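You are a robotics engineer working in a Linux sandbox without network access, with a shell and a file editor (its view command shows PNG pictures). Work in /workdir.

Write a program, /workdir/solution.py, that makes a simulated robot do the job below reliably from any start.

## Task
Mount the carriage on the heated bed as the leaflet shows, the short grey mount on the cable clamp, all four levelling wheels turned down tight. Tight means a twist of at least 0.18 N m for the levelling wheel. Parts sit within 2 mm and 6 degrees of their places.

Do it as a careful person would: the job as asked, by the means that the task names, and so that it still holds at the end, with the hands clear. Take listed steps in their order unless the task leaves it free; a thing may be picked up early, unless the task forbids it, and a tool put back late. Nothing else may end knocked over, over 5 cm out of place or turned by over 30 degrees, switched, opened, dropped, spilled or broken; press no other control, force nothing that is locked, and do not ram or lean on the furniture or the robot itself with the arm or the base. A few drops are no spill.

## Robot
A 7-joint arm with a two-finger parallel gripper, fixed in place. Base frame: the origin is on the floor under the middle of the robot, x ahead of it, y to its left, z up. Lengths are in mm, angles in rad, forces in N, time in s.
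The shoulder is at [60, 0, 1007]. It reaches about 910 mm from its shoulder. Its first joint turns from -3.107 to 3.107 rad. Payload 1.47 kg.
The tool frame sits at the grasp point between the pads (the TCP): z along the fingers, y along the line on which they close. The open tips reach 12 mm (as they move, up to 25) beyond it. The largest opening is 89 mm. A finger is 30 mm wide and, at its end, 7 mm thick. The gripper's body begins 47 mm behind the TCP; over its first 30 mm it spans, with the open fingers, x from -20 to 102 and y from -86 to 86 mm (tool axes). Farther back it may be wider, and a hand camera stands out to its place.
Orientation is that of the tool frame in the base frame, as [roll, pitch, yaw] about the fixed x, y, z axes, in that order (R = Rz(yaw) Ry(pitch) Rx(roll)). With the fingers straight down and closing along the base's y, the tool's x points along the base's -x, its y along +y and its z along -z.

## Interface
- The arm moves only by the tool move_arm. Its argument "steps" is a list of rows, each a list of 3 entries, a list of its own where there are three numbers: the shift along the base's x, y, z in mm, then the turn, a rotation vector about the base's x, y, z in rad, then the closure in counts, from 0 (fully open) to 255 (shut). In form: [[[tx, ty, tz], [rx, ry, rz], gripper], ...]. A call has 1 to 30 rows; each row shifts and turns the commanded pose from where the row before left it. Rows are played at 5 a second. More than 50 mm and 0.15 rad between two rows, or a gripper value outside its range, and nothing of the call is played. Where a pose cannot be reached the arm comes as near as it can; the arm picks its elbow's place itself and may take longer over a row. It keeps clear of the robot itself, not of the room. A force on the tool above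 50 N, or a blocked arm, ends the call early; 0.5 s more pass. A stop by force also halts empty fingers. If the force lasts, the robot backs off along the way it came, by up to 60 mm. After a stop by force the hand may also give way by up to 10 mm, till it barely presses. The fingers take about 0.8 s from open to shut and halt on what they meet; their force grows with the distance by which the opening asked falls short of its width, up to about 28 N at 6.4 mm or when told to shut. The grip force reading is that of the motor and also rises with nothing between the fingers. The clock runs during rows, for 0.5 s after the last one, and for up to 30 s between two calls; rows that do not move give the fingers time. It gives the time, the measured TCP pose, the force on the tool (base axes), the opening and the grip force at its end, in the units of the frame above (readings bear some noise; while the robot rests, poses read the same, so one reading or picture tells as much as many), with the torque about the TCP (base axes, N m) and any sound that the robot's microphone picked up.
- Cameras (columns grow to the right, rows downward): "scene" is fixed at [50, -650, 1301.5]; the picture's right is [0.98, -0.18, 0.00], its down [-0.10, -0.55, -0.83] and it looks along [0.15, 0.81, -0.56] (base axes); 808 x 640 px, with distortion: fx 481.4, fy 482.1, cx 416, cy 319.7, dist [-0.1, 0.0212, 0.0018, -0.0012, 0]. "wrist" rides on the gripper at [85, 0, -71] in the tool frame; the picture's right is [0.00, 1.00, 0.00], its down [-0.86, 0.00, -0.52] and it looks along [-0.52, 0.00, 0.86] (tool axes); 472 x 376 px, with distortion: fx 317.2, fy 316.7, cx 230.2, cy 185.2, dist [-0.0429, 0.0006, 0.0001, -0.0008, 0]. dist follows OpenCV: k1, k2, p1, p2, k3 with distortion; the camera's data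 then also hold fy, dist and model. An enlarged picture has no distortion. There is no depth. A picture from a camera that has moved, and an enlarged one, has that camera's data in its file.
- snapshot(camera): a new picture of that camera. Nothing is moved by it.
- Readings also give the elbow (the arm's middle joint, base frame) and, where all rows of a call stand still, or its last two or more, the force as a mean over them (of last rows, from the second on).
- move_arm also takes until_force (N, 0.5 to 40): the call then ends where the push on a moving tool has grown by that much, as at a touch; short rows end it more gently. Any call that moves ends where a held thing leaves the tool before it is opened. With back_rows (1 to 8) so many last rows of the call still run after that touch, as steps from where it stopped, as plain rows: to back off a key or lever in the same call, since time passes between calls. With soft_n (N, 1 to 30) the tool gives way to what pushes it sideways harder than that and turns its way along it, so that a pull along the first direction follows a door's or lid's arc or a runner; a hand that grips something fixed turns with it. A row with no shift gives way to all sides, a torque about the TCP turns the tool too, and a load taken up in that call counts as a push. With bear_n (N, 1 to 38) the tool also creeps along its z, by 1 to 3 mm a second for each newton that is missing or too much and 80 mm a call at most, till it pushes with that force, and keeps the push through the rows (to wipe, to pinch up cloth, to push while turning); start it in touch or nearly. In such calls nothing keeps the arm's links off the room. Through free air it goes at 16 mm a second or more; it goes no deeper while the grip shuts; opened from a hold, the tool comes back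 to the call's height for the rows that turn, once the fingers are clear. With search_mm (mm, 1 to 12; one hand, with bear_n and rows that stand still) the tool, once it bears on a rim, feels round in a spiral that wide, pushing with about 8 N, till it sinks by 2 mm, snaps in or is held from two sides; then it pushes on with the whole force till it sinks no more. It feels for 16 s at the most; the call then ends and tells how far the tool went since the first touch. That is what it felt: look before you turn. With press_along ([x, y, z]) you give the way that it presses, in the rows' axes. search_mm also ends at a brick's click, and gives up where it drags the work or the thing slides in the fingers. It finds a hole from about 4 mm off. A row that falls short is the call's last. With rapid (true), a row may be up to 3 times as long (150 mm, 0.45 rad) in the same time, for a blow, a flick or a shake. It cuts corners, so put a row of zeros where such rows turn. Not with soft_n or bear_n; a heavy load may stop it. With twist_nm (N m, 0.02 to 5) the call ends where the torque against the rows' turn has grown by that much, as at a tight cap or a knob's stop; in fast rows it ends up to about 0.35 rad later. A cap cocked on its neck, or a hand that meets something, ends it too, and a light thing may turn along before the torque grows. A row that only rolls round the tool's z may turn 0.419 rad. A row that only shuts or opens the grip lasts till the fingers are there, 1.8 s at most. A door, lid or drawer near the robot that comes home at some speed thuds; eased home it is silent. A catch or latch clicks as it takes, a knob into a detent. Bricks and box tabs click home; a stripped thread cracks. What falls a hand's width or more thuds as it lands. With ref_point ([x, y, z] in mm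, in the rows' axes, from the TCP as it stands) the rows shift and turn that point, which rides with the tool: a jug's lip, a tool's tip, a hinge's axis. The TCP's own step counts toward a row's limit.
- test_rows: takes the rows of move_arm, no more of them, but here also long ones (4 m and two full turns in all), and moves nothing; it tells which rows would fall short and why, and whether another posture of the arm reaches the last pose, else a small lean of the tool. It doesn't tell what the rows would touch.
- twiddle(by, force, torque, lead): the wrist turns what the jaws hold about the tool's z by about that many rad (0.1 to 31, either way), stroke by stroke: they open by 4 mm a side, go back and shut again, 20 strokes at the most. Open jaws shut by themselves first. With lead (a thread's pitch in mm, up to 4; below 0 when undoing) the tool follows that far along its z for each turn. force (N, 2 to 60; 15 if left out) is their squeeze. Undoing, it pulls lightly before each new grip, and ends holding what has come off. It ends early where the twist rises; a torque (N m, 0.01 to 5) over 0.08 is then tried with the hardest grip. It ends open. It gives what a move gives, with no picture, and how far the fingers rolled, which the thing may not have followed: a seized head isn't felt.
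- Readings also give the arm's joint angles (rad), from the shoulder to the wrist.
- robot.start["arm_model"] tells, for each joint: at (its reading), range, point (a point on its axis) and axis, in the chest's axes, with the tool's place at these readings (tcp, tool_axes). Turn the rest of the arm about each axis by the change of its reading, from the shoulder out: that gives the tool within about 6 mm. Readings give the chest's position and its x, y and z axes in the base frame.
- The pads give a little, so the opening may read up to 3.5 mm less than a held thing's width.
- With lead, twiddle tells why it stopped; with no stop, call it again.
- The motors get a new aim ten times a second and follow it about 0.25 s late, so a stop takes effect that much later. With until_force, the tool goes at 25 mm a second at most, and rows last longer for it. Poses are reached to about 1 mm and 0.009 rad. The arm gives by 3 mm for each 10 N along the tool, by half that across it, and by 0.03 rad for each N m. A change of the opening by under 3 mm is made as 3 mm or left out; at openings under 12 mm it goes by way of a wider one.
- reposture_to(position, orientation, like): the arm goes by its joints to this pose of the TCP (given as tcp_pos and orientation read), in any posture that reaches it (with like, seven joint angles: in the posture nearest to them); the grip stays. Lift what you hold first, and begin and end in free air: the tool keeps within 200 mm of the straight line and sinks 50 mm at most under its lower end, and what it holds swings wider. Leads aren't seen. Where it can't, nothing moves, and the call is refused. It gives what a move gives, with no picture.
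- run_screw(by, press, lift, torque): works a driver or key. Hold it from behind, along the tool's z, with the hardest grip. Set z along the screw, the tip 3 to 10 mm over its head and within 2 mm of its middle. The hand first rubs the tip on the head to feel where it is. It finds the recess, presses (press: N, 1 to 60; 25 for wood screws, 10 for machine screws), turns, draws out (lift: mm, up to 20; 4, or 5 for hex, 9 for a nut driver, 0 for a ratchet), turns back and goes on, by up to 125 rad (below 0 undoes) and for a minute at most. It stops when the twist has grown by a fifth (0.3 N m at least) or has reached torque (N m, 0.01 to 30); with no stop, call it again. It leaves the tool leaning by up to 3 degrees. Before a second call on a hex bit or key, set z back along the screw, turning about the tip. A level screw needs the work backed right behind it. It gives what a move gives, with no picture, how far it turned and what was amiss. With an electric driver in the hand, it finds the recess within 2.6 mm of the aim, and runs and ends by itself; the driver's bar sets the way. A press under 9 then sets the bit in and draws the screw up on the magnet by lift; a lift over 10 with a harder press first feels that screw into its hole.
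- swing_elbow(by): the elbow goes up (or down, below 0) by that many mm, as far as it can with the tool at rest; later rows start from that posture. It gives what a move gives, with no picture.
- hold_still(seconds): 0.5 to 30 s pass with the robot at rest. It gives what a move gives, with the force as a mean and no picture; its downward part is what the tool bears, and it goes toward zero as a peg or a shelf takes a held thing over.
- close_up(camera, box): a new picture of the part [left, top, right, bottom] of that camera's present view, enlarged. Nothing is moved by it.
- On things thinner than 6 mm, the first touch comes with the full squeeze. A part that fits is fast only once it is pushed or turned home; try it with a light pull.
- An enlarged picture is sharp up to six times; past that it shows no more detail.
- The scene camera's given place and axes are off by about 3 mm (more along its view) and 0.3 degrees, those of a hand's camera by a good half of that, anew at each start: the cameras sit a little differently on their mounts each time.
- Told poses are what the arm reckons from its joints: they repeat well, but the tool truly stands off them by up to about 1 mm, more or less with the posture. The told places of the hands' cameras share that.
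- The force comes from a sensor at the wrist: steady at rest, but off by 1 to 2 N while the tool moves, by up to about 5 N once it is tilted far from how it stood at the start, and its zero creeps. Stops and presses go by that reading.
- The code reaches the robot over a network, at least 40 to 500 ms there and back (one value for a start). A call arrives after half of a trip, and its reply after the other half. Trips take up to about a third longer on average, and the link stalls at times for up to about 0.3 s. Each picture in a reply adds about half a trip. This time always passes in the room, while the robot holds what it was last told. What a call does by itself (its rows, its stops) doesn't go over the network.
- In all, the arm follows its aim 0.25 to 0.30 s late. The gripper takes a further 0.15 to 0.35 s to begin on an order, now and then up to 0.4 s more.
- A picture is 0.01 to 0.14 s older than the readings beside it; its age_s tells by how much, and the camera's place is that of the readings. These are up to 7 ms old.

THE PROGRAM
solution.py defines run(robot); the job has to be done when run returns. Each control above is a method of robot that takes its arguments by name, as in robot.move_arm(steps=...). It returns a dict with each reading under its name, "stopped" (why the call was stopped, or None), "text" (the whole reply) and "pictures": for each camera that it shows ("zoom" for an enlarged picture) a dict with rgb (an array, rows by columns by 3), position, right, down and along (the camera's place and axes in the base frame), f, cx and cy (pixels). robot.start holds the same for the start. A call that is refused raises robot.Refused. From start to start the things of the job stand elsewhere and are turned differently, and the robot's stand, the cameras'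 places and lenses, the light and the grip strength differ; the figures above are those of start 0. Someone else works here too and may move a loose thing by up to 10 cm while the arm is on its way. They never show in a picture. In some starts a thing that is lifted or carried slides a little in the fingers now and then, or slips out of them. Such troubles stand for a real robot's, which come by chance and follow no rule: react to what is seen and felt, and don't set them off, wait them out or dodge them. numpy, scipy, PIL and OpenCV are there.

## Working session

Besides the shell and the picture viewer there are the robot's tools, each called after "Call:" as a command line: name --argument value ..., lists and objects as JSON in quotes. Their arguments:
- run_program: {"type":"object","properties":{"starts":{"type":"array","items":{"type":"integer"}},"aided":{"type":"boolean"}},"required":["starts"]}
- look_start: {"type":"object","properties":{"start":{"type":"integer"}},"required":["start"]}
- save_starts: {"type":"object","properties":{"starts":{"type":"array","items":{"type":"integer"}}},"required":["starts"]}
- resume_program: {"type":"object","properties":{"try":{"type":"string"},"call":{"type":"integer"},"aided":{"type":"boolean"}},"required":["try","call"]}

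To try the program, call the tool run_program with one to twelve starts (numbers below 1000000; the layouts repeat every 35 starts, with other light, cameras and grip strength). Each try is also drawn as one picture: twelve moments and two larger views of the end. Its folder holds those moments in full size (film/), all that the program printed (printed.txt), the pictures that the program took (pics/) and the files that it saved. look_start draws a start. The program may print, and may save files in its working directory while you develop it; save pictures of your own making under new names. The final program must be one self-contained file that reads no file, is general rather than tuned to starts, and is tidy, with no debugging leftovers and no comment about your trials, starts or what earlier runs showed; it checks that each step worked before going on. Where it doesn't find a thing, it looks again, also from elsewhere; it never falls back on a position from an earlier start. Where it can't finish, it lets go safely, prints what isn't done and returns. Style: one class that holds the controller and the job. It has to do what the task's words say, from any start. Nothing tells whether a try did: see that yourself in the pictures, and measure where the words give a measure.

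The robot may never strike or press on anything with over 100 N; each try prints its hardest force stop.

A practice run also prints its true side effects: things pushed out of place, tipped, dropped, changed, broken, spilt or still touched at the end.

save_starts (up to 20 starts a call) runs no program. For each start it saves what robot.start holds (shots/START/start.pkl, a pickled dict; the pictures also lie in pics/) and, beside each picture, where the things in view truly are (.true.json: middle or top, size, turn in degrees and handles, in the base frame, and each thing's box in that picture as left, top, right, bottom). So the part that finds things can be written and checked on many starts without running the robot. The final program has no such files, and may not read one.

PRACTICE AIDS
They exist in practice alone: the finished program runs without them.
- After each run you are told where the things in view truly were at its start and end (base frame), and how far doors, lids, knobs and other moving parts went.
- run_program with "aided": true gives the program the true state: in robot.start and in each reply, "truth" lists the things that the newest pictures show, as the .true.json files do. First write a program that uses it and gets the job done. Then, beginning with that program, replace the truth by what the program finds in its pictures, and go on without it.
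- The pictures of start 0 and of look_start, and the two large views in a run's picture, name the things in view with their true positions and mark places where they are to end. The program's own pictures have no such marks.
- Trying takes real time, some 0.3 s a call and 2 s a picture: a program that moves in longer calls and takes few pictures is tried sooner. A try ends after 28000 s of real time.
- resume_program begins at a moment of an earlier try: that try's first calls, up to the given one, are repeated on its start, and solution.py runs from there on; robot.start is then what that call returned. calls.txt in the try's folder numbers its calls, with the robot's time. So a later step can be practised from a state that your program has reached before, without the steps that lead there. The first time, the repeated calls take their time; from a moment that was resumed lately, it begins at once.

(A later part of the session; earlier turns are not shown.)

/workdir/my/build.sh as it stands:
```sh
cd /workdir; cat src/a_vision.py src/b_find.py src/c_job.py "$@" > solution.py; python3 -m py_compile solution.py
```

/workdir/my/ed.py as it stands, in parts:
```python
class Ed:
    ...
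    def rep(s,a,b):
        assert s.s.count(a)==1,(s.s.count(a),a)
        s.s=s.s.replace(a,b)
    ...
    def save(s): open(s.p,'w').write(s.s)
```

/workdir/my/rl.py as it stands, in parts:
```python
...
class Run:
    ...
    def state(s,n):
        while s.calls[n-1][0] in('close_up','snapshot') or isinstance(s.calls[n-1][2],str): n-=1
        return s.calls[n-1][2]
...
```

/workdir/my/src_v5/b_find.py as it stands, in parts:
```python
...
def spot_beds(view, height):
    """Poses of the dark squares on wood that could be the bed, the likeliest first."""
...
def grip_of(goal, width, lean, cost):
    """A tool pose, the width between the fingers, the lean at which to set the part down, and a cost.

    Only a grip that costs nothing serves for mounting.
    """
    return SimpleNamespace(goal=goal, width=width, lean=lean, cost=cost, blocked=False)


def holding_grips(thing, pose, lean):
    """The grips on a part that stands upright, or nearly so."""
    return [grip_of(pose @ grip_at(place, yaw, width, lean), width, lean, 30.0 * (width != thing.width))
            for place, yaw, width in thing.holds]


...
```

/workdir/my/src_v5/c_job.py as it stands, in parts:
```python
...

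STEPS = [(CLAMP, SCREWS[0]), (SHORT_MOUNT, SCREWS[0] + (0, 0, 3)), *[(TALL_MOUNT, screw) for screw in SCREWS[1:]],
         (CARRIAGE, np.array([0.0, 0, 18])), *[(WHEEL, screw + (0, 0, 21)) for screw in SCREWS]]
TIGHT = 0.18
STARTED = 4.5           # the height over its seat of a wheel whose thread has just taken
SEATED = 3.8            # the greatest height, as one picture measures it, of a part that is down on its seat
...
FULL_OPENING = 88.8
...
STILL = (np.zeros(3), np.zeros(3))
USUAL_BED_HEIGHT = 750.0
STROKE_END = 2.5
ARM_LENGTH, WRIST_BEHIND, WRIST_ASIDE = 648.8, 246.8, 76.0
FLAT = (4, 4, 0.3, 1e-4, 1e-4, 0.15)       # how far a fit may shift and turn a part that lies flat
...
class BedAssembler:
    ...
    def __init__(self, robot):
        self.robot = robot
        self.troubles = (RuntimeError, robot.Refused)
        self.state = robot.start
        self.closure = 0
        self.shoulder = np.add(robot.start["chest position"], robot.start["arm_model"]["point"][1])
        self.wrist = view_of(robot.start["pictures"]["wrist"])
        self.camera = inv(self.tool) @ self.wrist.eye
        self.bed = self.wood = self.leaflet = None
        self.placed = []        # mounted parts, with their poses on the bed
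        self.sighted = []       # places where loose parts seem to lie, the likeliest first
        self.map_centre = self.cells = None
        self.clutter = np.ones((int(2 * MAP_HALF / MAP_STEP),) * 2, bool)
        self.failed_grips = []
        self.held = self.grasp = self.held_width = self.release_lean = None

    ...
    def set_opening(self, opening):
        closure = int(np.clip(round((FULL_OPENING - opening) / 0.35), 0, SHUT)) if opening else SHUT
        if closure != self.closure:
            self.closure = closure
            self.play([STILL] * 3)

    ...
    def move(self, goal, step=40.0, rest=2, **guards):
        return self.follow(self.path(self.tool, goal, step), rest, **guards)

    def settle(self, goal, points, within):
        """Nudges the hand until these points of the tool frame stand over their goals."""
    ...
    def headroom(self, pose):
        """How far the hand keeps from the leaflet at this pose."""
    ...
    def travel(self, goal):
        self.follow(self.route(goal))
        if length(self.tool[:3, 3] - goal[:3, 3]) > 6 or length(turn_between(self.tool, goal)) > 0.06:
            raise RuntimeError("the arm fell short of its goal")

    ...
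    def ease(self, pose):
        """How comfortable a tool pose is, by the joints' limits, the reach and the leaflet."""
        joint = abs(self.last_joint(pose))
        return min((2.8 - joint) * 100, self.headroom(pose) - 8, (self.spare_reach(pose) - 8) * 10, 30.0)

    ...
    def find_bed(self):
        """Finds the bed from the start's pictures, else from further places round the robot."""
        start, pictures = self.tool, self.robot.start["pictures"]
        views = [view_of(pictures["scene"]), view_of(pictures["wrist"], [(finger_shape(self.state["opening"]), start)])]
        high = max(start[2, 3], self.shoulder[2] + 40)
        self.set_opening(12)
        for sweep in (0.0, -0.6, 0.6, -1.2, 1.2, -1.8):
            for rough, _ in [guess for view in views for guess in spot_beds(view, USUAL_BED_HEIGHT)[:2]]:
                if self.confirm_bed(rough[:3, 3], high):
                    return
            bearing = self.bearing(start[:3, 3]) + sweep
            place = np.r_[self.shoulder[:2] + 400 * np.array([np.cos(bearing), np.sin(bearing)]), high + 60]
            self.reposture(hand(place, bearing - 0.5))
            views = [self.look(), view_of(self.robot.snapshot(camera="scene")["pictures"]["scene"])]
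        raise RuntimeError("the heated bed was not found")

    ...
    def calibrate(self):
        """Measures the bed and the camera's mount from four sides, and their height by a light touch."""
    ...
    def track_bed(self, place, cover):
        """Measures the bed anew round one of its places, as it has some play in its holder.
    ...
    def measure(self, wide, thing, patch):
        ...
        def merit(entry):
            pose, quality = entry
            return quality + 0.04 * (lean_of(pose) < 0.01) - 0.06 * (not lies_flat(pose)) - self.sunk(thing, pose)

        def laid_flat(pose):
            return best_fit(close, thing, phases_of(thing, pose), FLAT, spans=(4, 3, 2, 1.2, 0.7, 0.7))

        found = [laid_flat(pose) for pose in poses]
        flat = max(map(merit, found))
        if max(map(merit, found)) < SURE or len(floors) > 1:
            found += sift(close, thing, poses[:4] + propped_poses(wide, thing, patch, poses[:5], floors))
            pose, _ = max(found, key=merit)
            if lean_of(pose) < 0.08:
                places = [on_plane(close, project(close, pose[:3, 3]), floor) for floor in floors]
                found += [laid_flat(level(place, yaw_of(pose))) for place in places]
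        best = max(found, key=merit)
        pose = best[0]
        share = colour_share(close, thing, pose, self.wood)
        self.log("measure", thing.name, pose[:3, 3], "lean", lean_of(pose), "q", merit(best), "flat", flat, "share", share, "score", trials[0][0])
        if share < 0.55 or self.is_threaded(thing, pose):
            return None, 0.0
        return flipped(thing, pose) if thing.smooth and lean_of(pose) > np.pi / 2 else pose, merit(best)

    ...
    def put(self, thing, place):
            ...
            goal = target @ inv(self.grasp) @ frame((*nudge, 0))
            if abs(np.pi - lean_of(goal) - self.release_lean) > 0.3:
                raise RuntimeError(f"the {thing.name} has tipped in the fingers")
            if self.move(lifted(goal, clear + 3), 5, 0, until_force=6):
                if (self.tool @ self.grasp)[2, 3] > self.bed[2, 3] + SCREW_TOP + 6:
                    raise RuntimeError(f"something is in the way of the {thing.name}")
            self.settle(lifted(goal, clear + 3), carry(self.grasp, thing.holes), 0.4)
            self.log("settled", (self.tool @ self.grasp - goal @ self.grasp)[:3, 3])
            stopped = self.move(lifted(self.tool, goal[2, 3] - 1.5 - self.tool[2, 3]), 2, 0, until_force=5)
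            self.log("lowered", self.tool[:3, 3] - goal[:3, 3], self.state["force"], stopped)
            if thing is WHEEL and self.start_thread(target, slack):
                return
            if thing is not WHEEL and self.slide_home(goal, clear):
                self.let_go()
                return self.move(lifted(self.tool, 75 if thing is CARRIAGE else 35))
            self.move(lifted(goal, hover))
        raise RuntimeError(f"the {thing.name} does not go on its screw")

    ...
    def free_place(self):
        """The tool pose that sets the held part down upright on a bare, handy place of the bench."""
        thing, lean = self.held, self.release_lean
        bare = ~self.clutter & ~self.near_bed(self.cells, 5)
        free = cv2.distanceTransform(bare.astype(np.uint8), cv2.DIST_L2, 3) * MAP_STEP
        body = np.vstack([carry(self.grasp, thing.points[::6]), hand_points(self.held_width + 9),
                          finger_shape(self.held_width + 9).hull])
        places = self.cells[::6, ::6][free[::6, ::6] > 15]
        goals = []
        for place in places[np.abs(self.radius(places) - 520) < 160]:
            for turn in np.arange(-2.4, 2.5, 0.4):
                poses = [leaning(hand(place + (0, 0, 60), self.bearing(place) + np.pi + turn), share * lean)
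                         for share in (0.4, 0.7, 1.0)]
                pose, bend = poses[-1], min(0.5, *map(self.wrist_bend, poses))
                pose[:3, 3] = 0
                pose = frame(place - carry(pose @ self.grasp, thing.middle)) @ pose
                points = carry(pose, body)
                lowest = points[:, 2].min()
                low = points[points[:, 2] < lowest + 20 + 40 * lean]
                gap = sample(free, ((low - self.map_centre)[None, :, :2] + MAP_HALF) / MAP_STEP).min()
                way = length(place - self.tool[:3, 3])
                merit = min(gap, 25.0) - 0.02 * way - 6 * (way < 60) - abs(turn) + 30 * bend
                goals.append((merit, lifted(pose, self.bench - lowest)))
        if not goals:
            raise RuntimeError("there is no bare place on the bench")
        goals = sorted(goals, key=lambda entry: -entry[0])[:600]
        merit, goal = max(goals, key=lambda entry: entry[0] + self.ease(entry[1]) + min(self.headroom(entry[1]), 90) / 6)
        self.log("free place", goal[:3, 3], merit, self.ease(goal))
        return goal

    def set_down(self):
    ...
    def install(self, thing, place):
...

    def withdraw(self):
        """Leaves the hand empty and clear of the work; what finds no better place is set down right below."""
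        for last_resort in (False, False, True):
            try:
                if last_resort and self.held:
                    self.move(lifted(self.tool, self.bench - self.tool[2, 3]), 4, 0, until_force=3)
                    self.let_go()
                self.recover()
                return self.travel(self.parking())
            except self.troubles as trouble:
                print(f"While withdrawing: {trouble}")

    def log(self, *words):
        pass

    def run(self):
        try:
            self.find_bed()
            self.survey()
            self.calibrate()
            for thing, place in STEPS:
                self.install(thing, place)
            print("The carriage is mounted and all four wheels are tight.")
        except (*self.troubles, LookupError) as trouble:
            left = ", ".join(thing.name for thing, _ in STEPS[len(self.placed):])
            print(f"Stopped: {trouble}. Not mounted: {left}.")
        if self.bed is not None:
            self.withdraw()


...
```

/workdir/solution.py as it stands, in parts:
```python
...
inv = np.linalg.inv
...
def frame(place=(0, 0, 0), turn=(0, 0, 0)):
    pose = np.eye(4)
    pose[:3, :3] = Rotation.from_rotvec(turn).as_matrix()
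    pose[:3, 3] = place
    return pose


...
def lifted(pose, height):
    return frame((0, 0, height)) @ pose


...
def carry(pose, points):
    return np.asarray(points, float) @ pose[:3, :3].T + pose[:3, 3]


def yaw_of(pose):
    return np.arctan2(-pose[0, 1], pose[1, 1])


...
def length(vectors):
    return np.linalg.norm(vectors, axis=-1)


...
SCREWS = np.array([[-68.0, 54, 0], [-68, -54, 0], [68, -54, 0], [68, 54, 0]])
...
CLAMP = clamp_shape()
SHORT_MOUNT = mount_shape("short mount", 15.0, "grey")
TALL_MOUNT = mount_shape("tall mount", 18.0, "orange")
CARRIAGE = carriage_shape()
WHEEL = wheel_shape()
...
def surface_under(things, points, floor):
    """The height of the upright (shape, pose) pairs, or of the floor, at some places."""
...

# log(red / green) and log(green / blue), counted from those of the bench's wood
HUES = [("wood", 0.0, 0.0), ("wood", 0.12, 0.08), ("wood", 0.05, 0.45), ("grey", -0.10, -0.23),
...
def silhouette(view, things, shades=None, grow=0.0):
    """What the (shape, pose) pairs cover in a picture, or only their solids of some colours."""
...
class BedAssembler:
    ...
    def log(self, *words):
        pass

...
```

```bash
cd /workdir; for d in runs/027_*; do echo == $d; grep -iE "trying|refused|crack|thud|sound|shove|free place|survey|withdraw|Traceback|pull|searched" $d/printed.txt | cut -c1-170; done
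```

```text
== runs/027_start35
  48.8 #23 survey 9 [(0.96, 'level', 568, 498), (0.95, 'level', 564, 500), (0.95, 'level', 530, 420), (0.93, 'level', 452, 369), (0.91, 'level', 567, 497), (0.91, 'level'
 241.9 #138 searched [-0.74 -2.41 -0.52] [1.0, 1.2, 0.9] stopped in row 5: it sank and bears again, or is held from two sides; the commanded pose is now the measured one
Trying again: the levelling wheel is no longer where it was
== runs/027_start38
  39.3 #21 survey 8 [(0.98, 'level', 450, 333), (0.98, 'level', 281, 290), (0.97, 'level', 461, 335), (0.96, 'short', 353, 263), (0.94, 'level', 504, 386), (0.93, 'level'
 170.8 #108 searched [-0.46 -0.38 -0.44] [-0.5, 0.3, 0.8] stopped in row 5: it sank and bears again, or is held from two sides; the commanded pose is now the measured one
 209.6 #129 searched [-0.66 -1.83 -0.14] [0.9, 1.2, 0.6] stopped in row 5: it sank and bears again, or is held from two sides; the commanded pose is now the measured one
== runs/027_start39
  35.1 #19 survey 7 [(0.99, 'level', 336, 662), (0.98, 'short', 292, 508), (0.95, 'short', 289, 507), (0.95, 'tall ', 251, 358), (0.93, 'level', 337, 663), (0.92, 'level'
 226.2 #150 searched [ 1.63 -1.68 -0.63] [0.1, 1.8, 3.9] None
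== runs/027_start41
  33.9 #21 survey 8 [(0.98, 'short', 468, 241), (0.96, 'short', 464, 237), (0.91, 'level', 488, 597), (0.91, 'tall ', 294, 543), (0.91, 'level', 226, 401), (0.9, 'level',
 108.1 #80 free place [511.6  226.87 772.02] 37.59 30.0
Trying again: the short mount slipped out of the fingers
 198.9 #131 survey 10 [(0.96, 'level', 564, 515), (0.95, 'level', 484, 595), (0.95, 'short', 465, 137), (0.94, 'level', 563, 516), (0.94, 'short', 628, 401), (0.92, 'leve
 231.2 #147 searched [-0.89 -1.91 -0.85] [1.2, 0.0, 0.9] stopped in row 5: it sank and bears again, or is held from two sides; the commanded pose is now the measured one
 260.3 #169 searched [ 1.18 -0.63 -0.33] [0.0, -0.8, 0.6] stopped in row 5: it sank and bears again, or is held from two sides; the commanded pose is now the measured one
 363.9 #255 free place [369.39 584.35 767.94] 35.85 30.0
Trying again: the levelling wheel slipped out of the fingers
 573.2 #382 free place [369.45 584.36 768.68] 37.61 30.0
Trying again: the levelling wheel slipped out of the fingers
== runs/027_start42
  41.8 #21 survey 8 [(0.98, 'short', 677, 285), (0.95, 'tall ', 383, 400), (0.93, 'short', 679, 283), (0.93, 'tall ', 384, 401), (0.92, 'tall ', 272, 386), (0.91, 'level'
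Trying again: the cable clamp is no longer where it was
 163.1 #93 searched [-0.24 -0.08 -0.64] [0.4, 0.2, 1.0] stopped in row 5: it sank and bears again, or is held from two sides; the commanded pose is now the measured one
 318.3 #182 searched [-0.85 -2.24 -0.33] [0.8, 1.9, -2.8] stopped in row 5: it sank and bears again, or is held from two sides; the commanded pose is now the measured one
== runs/027_start44
  42.6 #23 survey 9 [(0.98, 'short', 678, 340), (0.97, 'level', 406, 497), (0.96, 'short', 521, 115), (0.94, 'tall ', 493, 590), (0.94, 'level', 300, 445), (0.93, 'level'
Trying again: the cable clamp is no longer where it was
 137.2 #83 survey 10 [(1.15, 'carri', 808, 52), (0.99, 'level', 232, 337), (0.98, 'short', 678, 339), (0.96, 'level', 450, 174), (0.95, 'carri', 607, 109), (0.94, 'level'
 199.1 #125 searched [0.24 0.35 0.  ] [0.7, -0.2, 1.1] stopped in row 5: it sank and bears again, or is held from two sides; the commanded pose is now the measured one
 237.8 #150 searched [ 0.66 -3.24 -0.43] [0.1, 0.3, 1.0] stopped in row 5: it sank and bears again, or is held from two sides; the commanded pose is now the measured one
 255.5 #165 free place [401.14 585.65 770.46] 38.06 30.0
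 300.2 #187 searched [-1.96 -1.22 -0.04] [1.1, 0.3, 1.5] stopped in row 5: it sank and bears again, or is held from two sides; the commanded pose is now the measured one
 392.5 #243 searched [-0.69 -0.86 -0.81] [3.0, 3.9, 0.4] None
== runs/027_start45
  31.8 #21 survey 8 [(1.04, 'carri', 866, -19), (0.92, 'level', 554, 461), (0.92, 'tall ', 373, 263), (0.91, 'short', 486, 197), (0.91, 'tall ', 716, 340), (0.91, 'level'
 173.5 #111 searched [-0.43  2.93 -0.26] [-3.6, -2.3, 6.5] None
 190.7 #126 free place [711.9  189.49 770.14] 36.91 30.0
Trying again: the fingers met something on their way to the carriage
== runs/027_start46
  32.6 #19 survey 7 [(1.03, 'carri', 935, -19), (0.99, 'level', 547, 97), (0.94, 'tall ', 747, 361), (0.93, 'short', 767, 141), (0.92, 'level', 546, 96), (0.92, 'level', 
 142.3 #105 free place [706.18 117.71 771.8 ] 35.08 30.0
 185.8 #127 searched [-1.88 -2.12 -0.14] [0.6, 0.7, 0.9] stopped in row 5: it sank and bears again, or is held from two sides; the commanded pose is now the measured one
 218.6 #148 searched [-2.25 -1.73 -0.16] [0.7, 0.2, 1.3] stopped in row 5: it sank and bears again, or is held from two sides; the commanded pose is now the measured one
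 264.0 #170 searched [-2.29  1.18 -0.42] [6.6, 2.6, 3.8] None
 286.7 #188 free place [725.2   82.82 766.91] 35.94 30.0
== runs/027_start47
  40.7 #23 survey 9 [(1.01, 'carri', 862, -14), (0.98, 'short', 459, 369), (0.97, 'short', 461, 366), (0.96, 'level', 496, 532), (0.95, 'tall ', 674, 376), (0.95, 'level'
Trying again: the tall mount is no longer where it was
 161.5 #110 free place [708.41 189.29 770.69] 37.4 30.0
 202.3 #132 searched [-0.39 -0.86 -0.55] [-0.5, -0.1, 0.7] stopped in row 5: it sank and bears again, or is held from two sides; the commanded pose is now the measured on
 225.2 #147 free place [442.72 384.01 772.1 ] 34.01 30.0
 276.4 #173 searched [ 0.34 -0.47 -0.17] [-0.1, -0.1, 0.5] stopped in row 5: it sank and bears again, or is held from two sides; the commanded pose is now the measured on
== runs/027_start49
  41.4 #21 survey 8 [(0.99, 'carri', 697, 187), (0.95, 'short', 344, 340), (0.94, 'level', 388, 400), (0.94, 'level', 332, 463), (0.93, 'level', 387, 199), (0.92, 'level'
 148.7 #84 searched [-0.46 -0.25  0.62] [0.1, 0.1, 0.8] stopped in row 5: it sank and bears again, or is held from two sides; the commanded pose is now the measured one
 193.2 #107 searched [ 0.3  -2.66 -0.31] [0.2, 1.5, 0.5] stopped in row 5: it sank and bears again, or is held from two sides; the commanded pose is now the measured one
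 217.2 #123 free place [403.96 528.01 771.36] 37.93 30.0
 267.8 #148 searched [-1.1  -0.47 -0.3 ] [-0.6, 0.0, 1.0] stopped in row 5: it sank and bears again, or is held from two sides; the commanded pose is now the measured one
 362.4 #193 searched [0.21 0.58 5.3 ] [-2.2, 0.0, 0.5] None
== runs/027_start50
  40.2 #23 survey 9 [(0.99, 'short', 505, 170), (0.95, 'level', 297, 523), (0.95, 'short', 609, 123), (0.94, 'level', 371, 145), (0.93, 'level', 368, 143), (0.93, 'level'
Trying again: the short mount is no longer where it was
 187.3 #125 searched [-2.46  0.63 -0.45] [0.1, 0.1, 1.5] stopped in row 5: it sank and bears again, or is held from two sides; the commanded pose is now the measured one
 264.7 #173 searched [ 2.97  0.69 -0.73] [-0.3, 0.3, 0.9] stopped in row 5: it sank and bears again, or is held from two sides; the commanded pose is now the measured one
== runs/027_start51
  45.0 #23 survey 9 [(0.99, 'short', 168, 380), (0.96, 'short', 171, 381), (0.93, 'short', 168, 376), (0.93, 'carri', 755, 54), (0.92, 'tall ', 235, 330), (0.92, 'level',
 177.9 #107 searched [ 1.33 -2.14 -0.34] [-1.3, -2.1, 1.6] stopped in row 5: it sank and bears again, or is held from two sides; the commanded pose is now the measured on
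```

View /workdir/runs/027_start49/film.png

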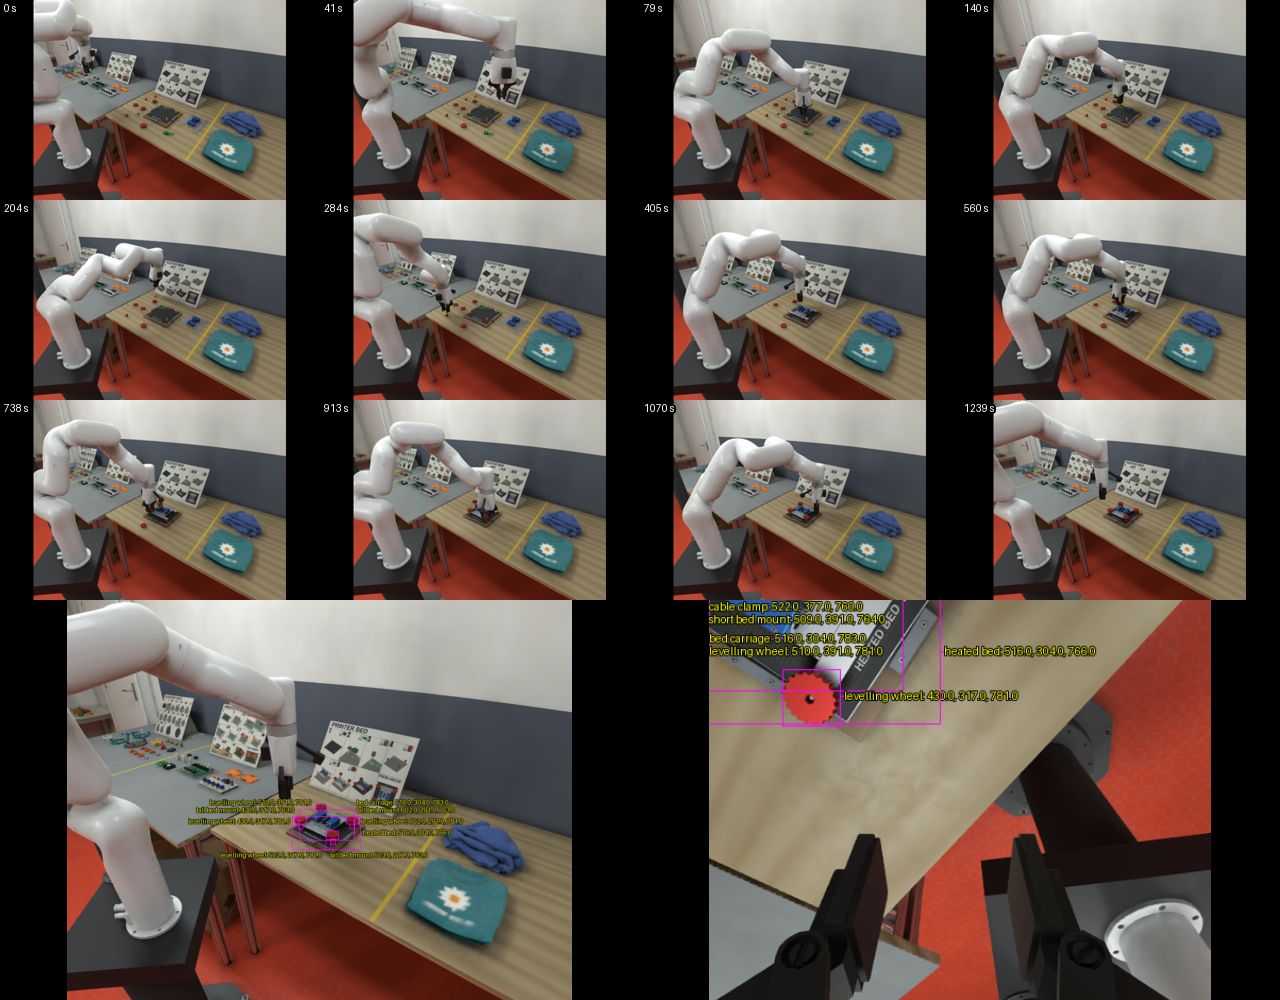

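```bash
cd /workdir; grep -n -B14 -A22 "fingers met" runs/027_start45/printed.txt | cut -c1-200; echo; sed -n '/^ 3[0-9][0-9]\.[0-9]/p' runs/027_start49/printed.txt | cut -c1-200 | tail -22; cat my/show.py
```

```text
60- 228.6 #151 height tall mount [0.77 0.36 0.89] [0. 0. 0.] 0.91 0.81
61- 233.6 #155 measure tall mount [454.08 459.69 740.37] lean 0.0 q 0.89 flat 0.89 share 0.96 score 0.87
62- 238.0 #158 again [ 0.08 -0.16  0.06] 0.89 headroom 91.46 lean 0.0 16.0 cost 0.0 room 20.0 20.0
63- 242.7 #161 gripped 14.8 short -0.09
64- 242.7 #162 in hand [ 0.51  0.14 29.16] 0.89
65- 246.9 #164 grasp 14.8 moved 0.05 0.93
66- 246.9 #165 track [-1.15 -0.19  0.  ] -45.89 1.0
67- 246.9 #165 screw [ 0.22  0.04 -0.  ] 0.86
68- 250.5 #168 settled [-0.39  0.28 32.42]
69- 254.5 #169 lowered [0.24 0.48 0.12] [-2.0, -1.2, 4.1] False
70- 257.3 #172 track [ 0.18  0.23 -0.  ] -45.87 1.0
71- 257.3 #173 height tall mount [0.08 1.21 1.63] [-0.  0. -0.] 0.89 0.81
72- 267.0 #180 measure carriage [630.31  42.7  740.24] lean 0.0 q 0.78 flat 0.78 share 0.81 score 0.79
73- 270.5 #182 again [-0.23 -0.3  -0.35] 0.79 headroom 263.61 lean 0.0 82.0 cost 0.0 room 20.0 20.0
74:Trying again: the fingers met something on their way to the carriage
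75- 282.7 #191 measure carriage [578.61  35.47 740.07] lean 0.0 q 0.82 flat 0.82 share 0.78 score 0.78
76- 285.3 #193 again [-0.6  -0.39 -0.09] 0.79 headroom 306.51 lean 0.0 82.0 cost 0.0 room 20.0 20.0
77- 290.4 #196 gripped 82.0 short -0.18
78- 290.4 #197 in hand [-0.13 -0.05 21.38] 0.66
79- 294.8 #199 grasp 82.0 moved 0.25 0.72
80- 294.8 #200 track [ 0.15 -0.64 -0.01] -45.81 0.78
81- 297.8 #202 settled [ 0.35 -0.05 13.36]
82- 300.0 #203 lowered [ 0.08 -0.07 -0.34] [-0.3, -0.6, 0.0] False
83- 303.0 #206 track [-0.17 -0.09 -0.01] -45.91 0.77
84- 303.0 #207 height carriage [ 0.22  0.36 -0.39] [ 0.  0. -0.] 0.79 0.78
85- 308.5 #211 measure levelling wheel [549.33 460.03 740.43] lean 0.0 q 0.93 flat 0.93 share 1.0 score 0.65
86- 314.4 #214 again [ 0.02 -0.37  0.19] 0.87 headroom 44.36 lean 0.0 38.0 cost 0.0 room 20.0 20.0
87- 319.6 #218 gripped 37.2 short 0.24
88- 319.6 #219 in hand [-0.15  0.05 27.49] 0.91
89- 323.4 #221 grasp 37.2 moved 0.02 0.87
90- 323.4 #222 track [-0.37  0.4  -0.  ] -45.82 0.99
91- 323.4 #222 screw [0.25 0.24 0.  ] 0.88
92- 326.4 #224 settled [-0.33 -0.   11.01]
93- 328.4 #225 lowered [ 0.18 -0.45  5.31] [-0.2, -0.4, 1.1] True
94- 338.3 #228 thread 2.47 depth 3.59 [-2.4, -2.3, 1.7] [0.04, 0.05, -0.02]
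95- 343.7 #231 wheel [0.05 0.34 4.6 ] 0.0 0.86 [ 0.17  0.7   0.58  1.64 -0.45  0.93 -2.15]
96- 355.4 #236 wheel [-0.58 -0.28  3.76] 0.0 0.88 [ 0.17  0.7   0.58  1.64 -0.46  0.93 -2.15]

 307.6 #173 height tall mount [0.81 1.49 1.66] [-0. -0. -0.] 0.88 0.82
 316.5 #178 measure carriage [695.68 192.17 740.72] lean 0.0 q 0.86 flat 0.86 share 0.87 score 0.76
 322.1 #180 again [-0.08 -0.1  -0.35] 0.76 headroom 107.91 lean 0.0 82.0 cost 0.0 room 20.0 20.0
 328.6 #183 gripped 82.0 short 0.14
 328.6 #184 in hand [ 0.11 -0.19 22.12] 0.7
 333.7 #186 grasp 82.0 moved 1.93 0.49
 333.7 #186 SLID [-0.04  0.    5.66] [-0.   -0.01  0.  ] 0.73
 333.7 #187 track [-0.02 -0.16 -0.01] -44.36 0.86
 342.7 #191 settled [ 0.09  0.35 14.4 ]
 344.9 #192 lowered [ 0.11 -0.42  6.8 ] [0.0, 0.2, -2.5] True
 362.4 #193 searched [0.21 0.58 5.3 ] [-2.2, 0.0, 0.5] None
 364.0 #195 grasp 82.0 moved 1.76 0.52
 364.0 #195 SLID [0.29 0.04 5.4 ] [-0.01  0.01 -0.  ] 0.76
 364.0 #196 track [ 0.06  0.43 -0.01] -44.19 0.86
 373.1 #200 settled [ 0.09 -0.06 13.61]
 375.9 #201 lowered [-0.33 -0.16 -0.19] [0.2, 0.1, -2.8] True
 379.6 #204 track [ 0.34 -0.19 -0.01] -44.14 0.83
 379.6 #205 height carriage [-0.32  0.31  0.06] [ 0. -0.  0.] 0.78 0.8
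 386.4 #209 measure levelling wheel [383.83 400.76 740.72] lean 0.0 q 0.92 flat 0.92 share 1.0 score 0.65
 392.9 #212 again [ 0.33 -0.39  0.11] 0.86 headroom 183.84 lean 0.0 38.0 cost 0.0 room 20.0 20.0
 398.4 #215 gripped 37.2 short -0.07
 398.4 #216 in hand [-0.26 -0.25 27.01] 0.87
from rl import *
# usage: show.py run:n,n run:n ...
ims=[];ls=[]
for a in sys.argv[1:]:
    name,ns=a.split(':'); r=Run(name)
    for n in map(int,ns.split(',')): ims.append(r.rgb(n)); ls.append(f'{name[-8:]} {n}')
sheet(ims,ls,cols=min(4,len(ims)),size=(354,282),out='/workdir/my/sheet.png')
```

```bash
cd /workdir; cat my/ed.py; sh my/build.sh; grep -v 'self.log(' solution.py | awk 'length > 120 {print FNR": "length": "$0}'; python3 - <<'E'
import ast,re,collections
src=open('/workdir/solution.py').read()
src='\n'.join(l for l in src.split('\n') if 'self.log(' not in l)
t=ast.parse(src)
names=collections.Counter(re.findall(r'[A-Za-z_]\w*',src))
for n in ast.walk(t):
    if isinstance(n,ast.FunctionDef):
        if names[n.name]<2: print('unused def',n.name)
        stores={x.id for x in ast.walk(n) if isinstance(x,ast.Name) and isinstance(x.ctx,ast.Store)}|{a.arg for a in n.args.args}
        loads={x.id for x in ast.walk(n) if isinstance(x,ast.Name) and isinstance(x.ctx,ast.Load)}
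        if stores-loads-{'_','self'}: print(n.name,'unused',stores-loads-{'_','self'})
for n in t.body:
    if isinstance(n,ast.Assign):
        for x in ast.walk(n):
            if isinstance(x,ast.Name) and isinstance(x.ctx,ast.Store) and names[x.id]<2: print('unused const',x.id)
E
```

```text
class Ed:
    def __init__(s,p): s.p='/workdir/src/'+p; s.s=open(s.p).read()
    def rep(s,a,b):
        assert s.s.count(a)==1,(s.s.count(a),a)
        s.s=s.s.replace(a,b)
    def between(s,a,b,new):
        assert s.s.count(a)==1,(s.s.count(a),a)
        i=s.s.index(a); j=s.s.index(b,i+len(a)); s.s=s.s[:i]+new+s.s[j:]
    def save(s): open(s.p,'w').write(s.s)
589: 124:     _, score, _, corner = cv2.minMaxLoc(cv2.matchTemplate(field.astype(np.float32), stamp.astype(np.float32), cv2.TM_CCORR))
681: 122:         (-15, finger, 22), (15, finger, 22), (-20, finger + 12, -5), (20, finger + 12, -5), (-20, 86, -47), (20, 86, -47),
742: 122:     return [grip_of(grip.goal @ frame((aside, 0, -back)), grip.width, grip.lean, grip.cost + 10 + 0.3 * abs(aside) + back)
1206: 122:             blind = silhouette(wide, wide.screens[:1]) | np.pad(np.zeros(wide.size[::-1] - 2, bool), 1, constant_values=1)
1234: 122:                 self.sighted = [entry for entry in self.sighted if entry[0] is not thing or length(entry[1] - place) > 18]
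1238: 122:                     self.sighted = [(thing, middle)] + [entry for entry in self.sighted if length(entry[1] - middle) > 18]
1265: 126:         points[:, 2] = np.maximum(surface_under(self.assembly, points, self.bench), self.bench + clutter * self.clutter[near])
1281: 125:             return min(ease, 4 * ease, 10 + 2.5 * gap) + 0.1 * ease - 0.3 * turn - 45 * grip.blocked - 12 * again - grip.cost
1463: 121:         merit, goal = max(goals, key=lambda entry: entry[0] + self.ease(entry[1]) + min(self.headroom(entry[1]), 90) / 6)
unused def __init__
measure unused {'flat'}
put unused {'stopped'}
```

```bash
cd /workdir/my; python3 - <<'E'
from ed import Ed
e=Ed('b_find.py')
e.rep('''    _, score, _, corner = cv2.minMaxLoc(cv2.matchTemplate(field.astype(np.float32), stamp.astype(np.float32), cv2.TM_CCORR))
''','''    scores = cv2.matchTemplate(field.astype(np.float32), stamp.astype(np.float32), cv2.TM_CCORR)
    _, score, _, corner = cv2.minMaxLoc(scores)
''')
e.rep('''        (-15, finger, 22), (15, finger, 22), (-20, finger + 12, -5), (20, finger + 12, -5), (-20, 86, -47), (20, 86, -47),
        (-45, 60, -90), (45, 60, -90), (108, 28, -47), (120, 28, -80), (-60, 50, -160), (60, 50, -160))], float)
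''','''        (-15, finger, 22), (15, finger, 22), (-20, finger + 12, -5), (20, finger + 12, -5),
        (-20, 86, -47), (20, 86, -47), (-45, 60, -90), (45, 60, -90),
        (108, 28, -47), (120, 28, -80), (-60, 50, -160), (60, 50, -160))], float)
''')
e.rep('''    return [grip_of(grip.goal @ frame((aside, 0, -back)), grip.width, grip.lean, grip.cost + 10 + 0.3 * abs(aside) + back)
''','''    return [grip_of(grip.goal @ frame((aside, 0, -back)), grip.width, grip.lean,
                    grip.cost + 10 + 0.3 * abs(aside) + back)
''')
e.save()
e=Ed('c_job.py')
e.rep('''STEPS = [(CLAMP, SCREWS[0]), (SHORT_MOUNT, SCREWS[0] + (0, 0, 3)), *[(TALL_MOUNT, screw) for screw in SCREWS[1:]],
         (CARRIAGE, np.array([0.0, 0, 18])), *[(WHEEL, screw + (0, 0, 21)) for screw in SCREWS]]
TIGHT = 0.18
''','''CARRIAGE_SEAT = np.array([0.0, 0, 18])
STEPS = [(CLAMP, SCREWS[0]), (SHORT_MOUNT, SCREWS[0] + (0, 0, 3)), *[(TALL_MOUNT, screw) for screw in SCREWS[1:]],
         (CARRIAGE, CARRIAGE_SEAT), *[(WHEEL, screw + (0, 0, 21)) for screw in SCREWS]]
TIGHT = 0.18            # N m
''')
e.rep('''USUAL_BED_HEIGHT = 750.0
STROKE_END = 2.5
''','''BENCH_HEIGHT = 750.0    # that of any workbench, roughly; it only serves to lay the first pictures flat
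STROKE_END = 2.5        # the angle of the last joint at which a stroke ends
''')
e.rep('spot_beds(view, USUAL_BED_HEIGHT)','spot_beds(view, BENCH_HEIGHT)')
e.rep('self.troubles = (RuntimeError, robot.Refused)','self.troubles = (RuntimeError, ValueError, cv2.error, robot.Refused)')
e.rep('''            blind = silhouette(wide, wide.screens[:1]) | np.pad(np.zeros(wide.size[::-1] - 2, bool), 1, constant_values=1)
''','''            blind = np.pad(silhouette(wide, wide.screens[:1])[1:-1, 1:-1], 1, constant_values=True)
''')
e.rep('''                self.sighted = [entry for entry in self.sighted if entry[0] is not thing or length(entry[1] - place) > 18]
''','''                self.sighted = [(kind, at) for kind, at in self.sighted if kind is not thing or length(at - place) > 18]
''')
e.rep('''                    self.sighted = [(thing, middle)] + [entry for entry in self.sighted if length(entry[1] - middle) > 18]
''','''                    others = [(kind, at) for kind, at in self.sighted if length(at - middle) > 18]
                    self.sighted = [(thing, middle)] + others
''')
e.rep('''        points[:, 2] = np.maximum(surface_under(self.assembly, points, self.bench), self.bench + clutter * self.clutter[near])
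''','''        unknown = self.bench + clutter * self.clutter[near]
        points[:, 2] = np.maximum(surface_under(self.assembly, points, self.bench), unknown)
''')
e.rep('''            return min(ease, 4 * ease, 10 + 2.5 * gap) + 0.1 * ease - 0.3 * turn - 45 * grip.blocked - 12 * again - grip.cost
''','''            cost = grip.cost + 0.3 * turn + 45 * grip.blocked + 12 * again
            return min(ease, 4 * ease, 10 + 2.5 * gap) + 0.1 * ease - cost
''')
e.rep('''        goals = sorted(goals, key=lambda entry: -entry[0])[:600]
        merit, goal = max(goals, key=lambda entry: entry[0] + self.ease(entry[1]) + min(self.headroom(entry[1]), 90) / 6)
        self.log("free place", goal[:3, 3], merit, self.ease(goal))
        return goal
''','''        goals = sorted(goals, key=lambda entry: -entry[0])[:600]
        _, goal = max(goals, key=lambda entry: entry[0] + self.ease(entry[1]) + min(self.headroom(entry[1]), 90) / 6)
        self.log("free place", goal[:3, 3], self.ease(goal))
        return goal
''')
e.rep('''        flat = max(map(merit, found))
''','')
e.rep('"q", merit(best), "flat", flat, ','"q", merit(best), ')
e.rep('''            stopped = self.move(lifted(self.tool, goal[2, 3] - 1.5''','''            self.move(lifted(self.tool, goal[2, 3] - 1.5''')
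e.rep('self.state["force"], stopped)','self.state["force"], bool(self.state["stopped"]))')
e.rep('''    def withdraw(self):
''','''    def square_bed(self, home):
        """Tightening turns the bed within the play of its holder; this takes it back by the mounted carriage."""
        grips = holding_grips(CARRIAGE, self.bed @ frame(CARRIAGE_SEAT), 0.0)
        hold = inv(self.bed) @ max(grips, key=lambda grip: self.ease(grip.goal) - 10 * grip.cost).goal
        screws, goal = carry(inv(hold), SCREWS), home @ hold
        self.set_opening(FULL_OPENING)
        self.travel(lifted(self.bed @ hold, 75))
        self.track_bed(CARRIAGE_SEAT, (CARRIAGE, self.bed @ frame(CARRIAGE_SEAT)))
        for _ in range(3):
            self.log("square", carry(self.bed, SCREWS) - carry(home, SCREWS), float(yaw_of(self.bed) - yaw_of(home)) * 57.3)
            if length(carry(self.bed, SCREWS) - carry(home, SCREWS)).max() < 0.8:
                break
            self.move(lifted(self.bed @ hold, 25), rest=0)
            self.settle(lifted(self.bed @ hold, 25), screws, 0.7)
            if self.move(lifted(self.tool, -22), 4, 0, until_force=4):
                raise RuntimeError("the fingers met something on their way to the mounted carriage")
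            self.set_opening(0)
            self.settle(lifted(goal, 3), screws, 0.4)
            self.log("held", self.state["opening"], self.state["force"], self.state["ft_torque"], carry(self.tool, screws) - carry(goal, screws))
            self.set_opening(FULL_OPENING)
            self.move(lifted(self.tool, 72), 15)
            self.bed = home
            self.track_bed(CARRIAGE_SEAT, (CARRIAGE, self.bed @ frame(CARRIAGE_SEAT)))
            goal = home @ inv(self.bed) @ goal
        self.log("squared", carry(self.bed, SCREWS) - carry(home, SCREWS), float(yaw_of(self.bed) - yaw_of(home)) * 57.3)

    def withdraw(self):
''')
e.rep('''            self.calibrate()
            for thing, place in STEPS:
                self.install(thing, place)
            print("The carriage is mounted and all four wheels are tight.")
        except (*self.troubles, LookupError) as trouble:
            left = ", ".join(thing.name for thing, _ in STEPS[len(self.placed):])
            print(f"Stopped: {trouble}. Not mounted: {left}.")
''','''            self.calibrate()
            home = self.bed
            for thing, place in STEPS:
                self.install(thing, place)
            print("The carriage is mounted and all four wheels are tight.")
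            self.square_bed(home)
        except (*self.troubles, LookupError) as trouble:
            left = [f"mount the {thing.name}" for thing, _ in STEPS[len(self.placed):]] + ["square the bed"]
            print(f"Stopped: {trouble}. Still to do: {', '.join(left)}.")
''')
e.save()
E
cd /workdir; cat > my/final.sh <<'E'
cd /workdir; sh my/build.sh; python3 - <<'P'
s=open('solution.py').read()
s=s.replace('    def log(self, *words):\n        pass\n\n','')
s='\n'.join(l for l in s.split('\n') if not l.lstrip().startswith('self.log('))
assert 'log(' not in s.replace('np.log(','').replace('# log(red / green) and log(','')
open('solution.py','w').write(s)
P
python3 -m py_compile solution.py; awk 'length > 120 {print FNR": "length}' solution.py; wc -l solution.py
E
sh my/final.sh; sh my/build.sh src/dev.py
```

```text
1680 solution.py
```

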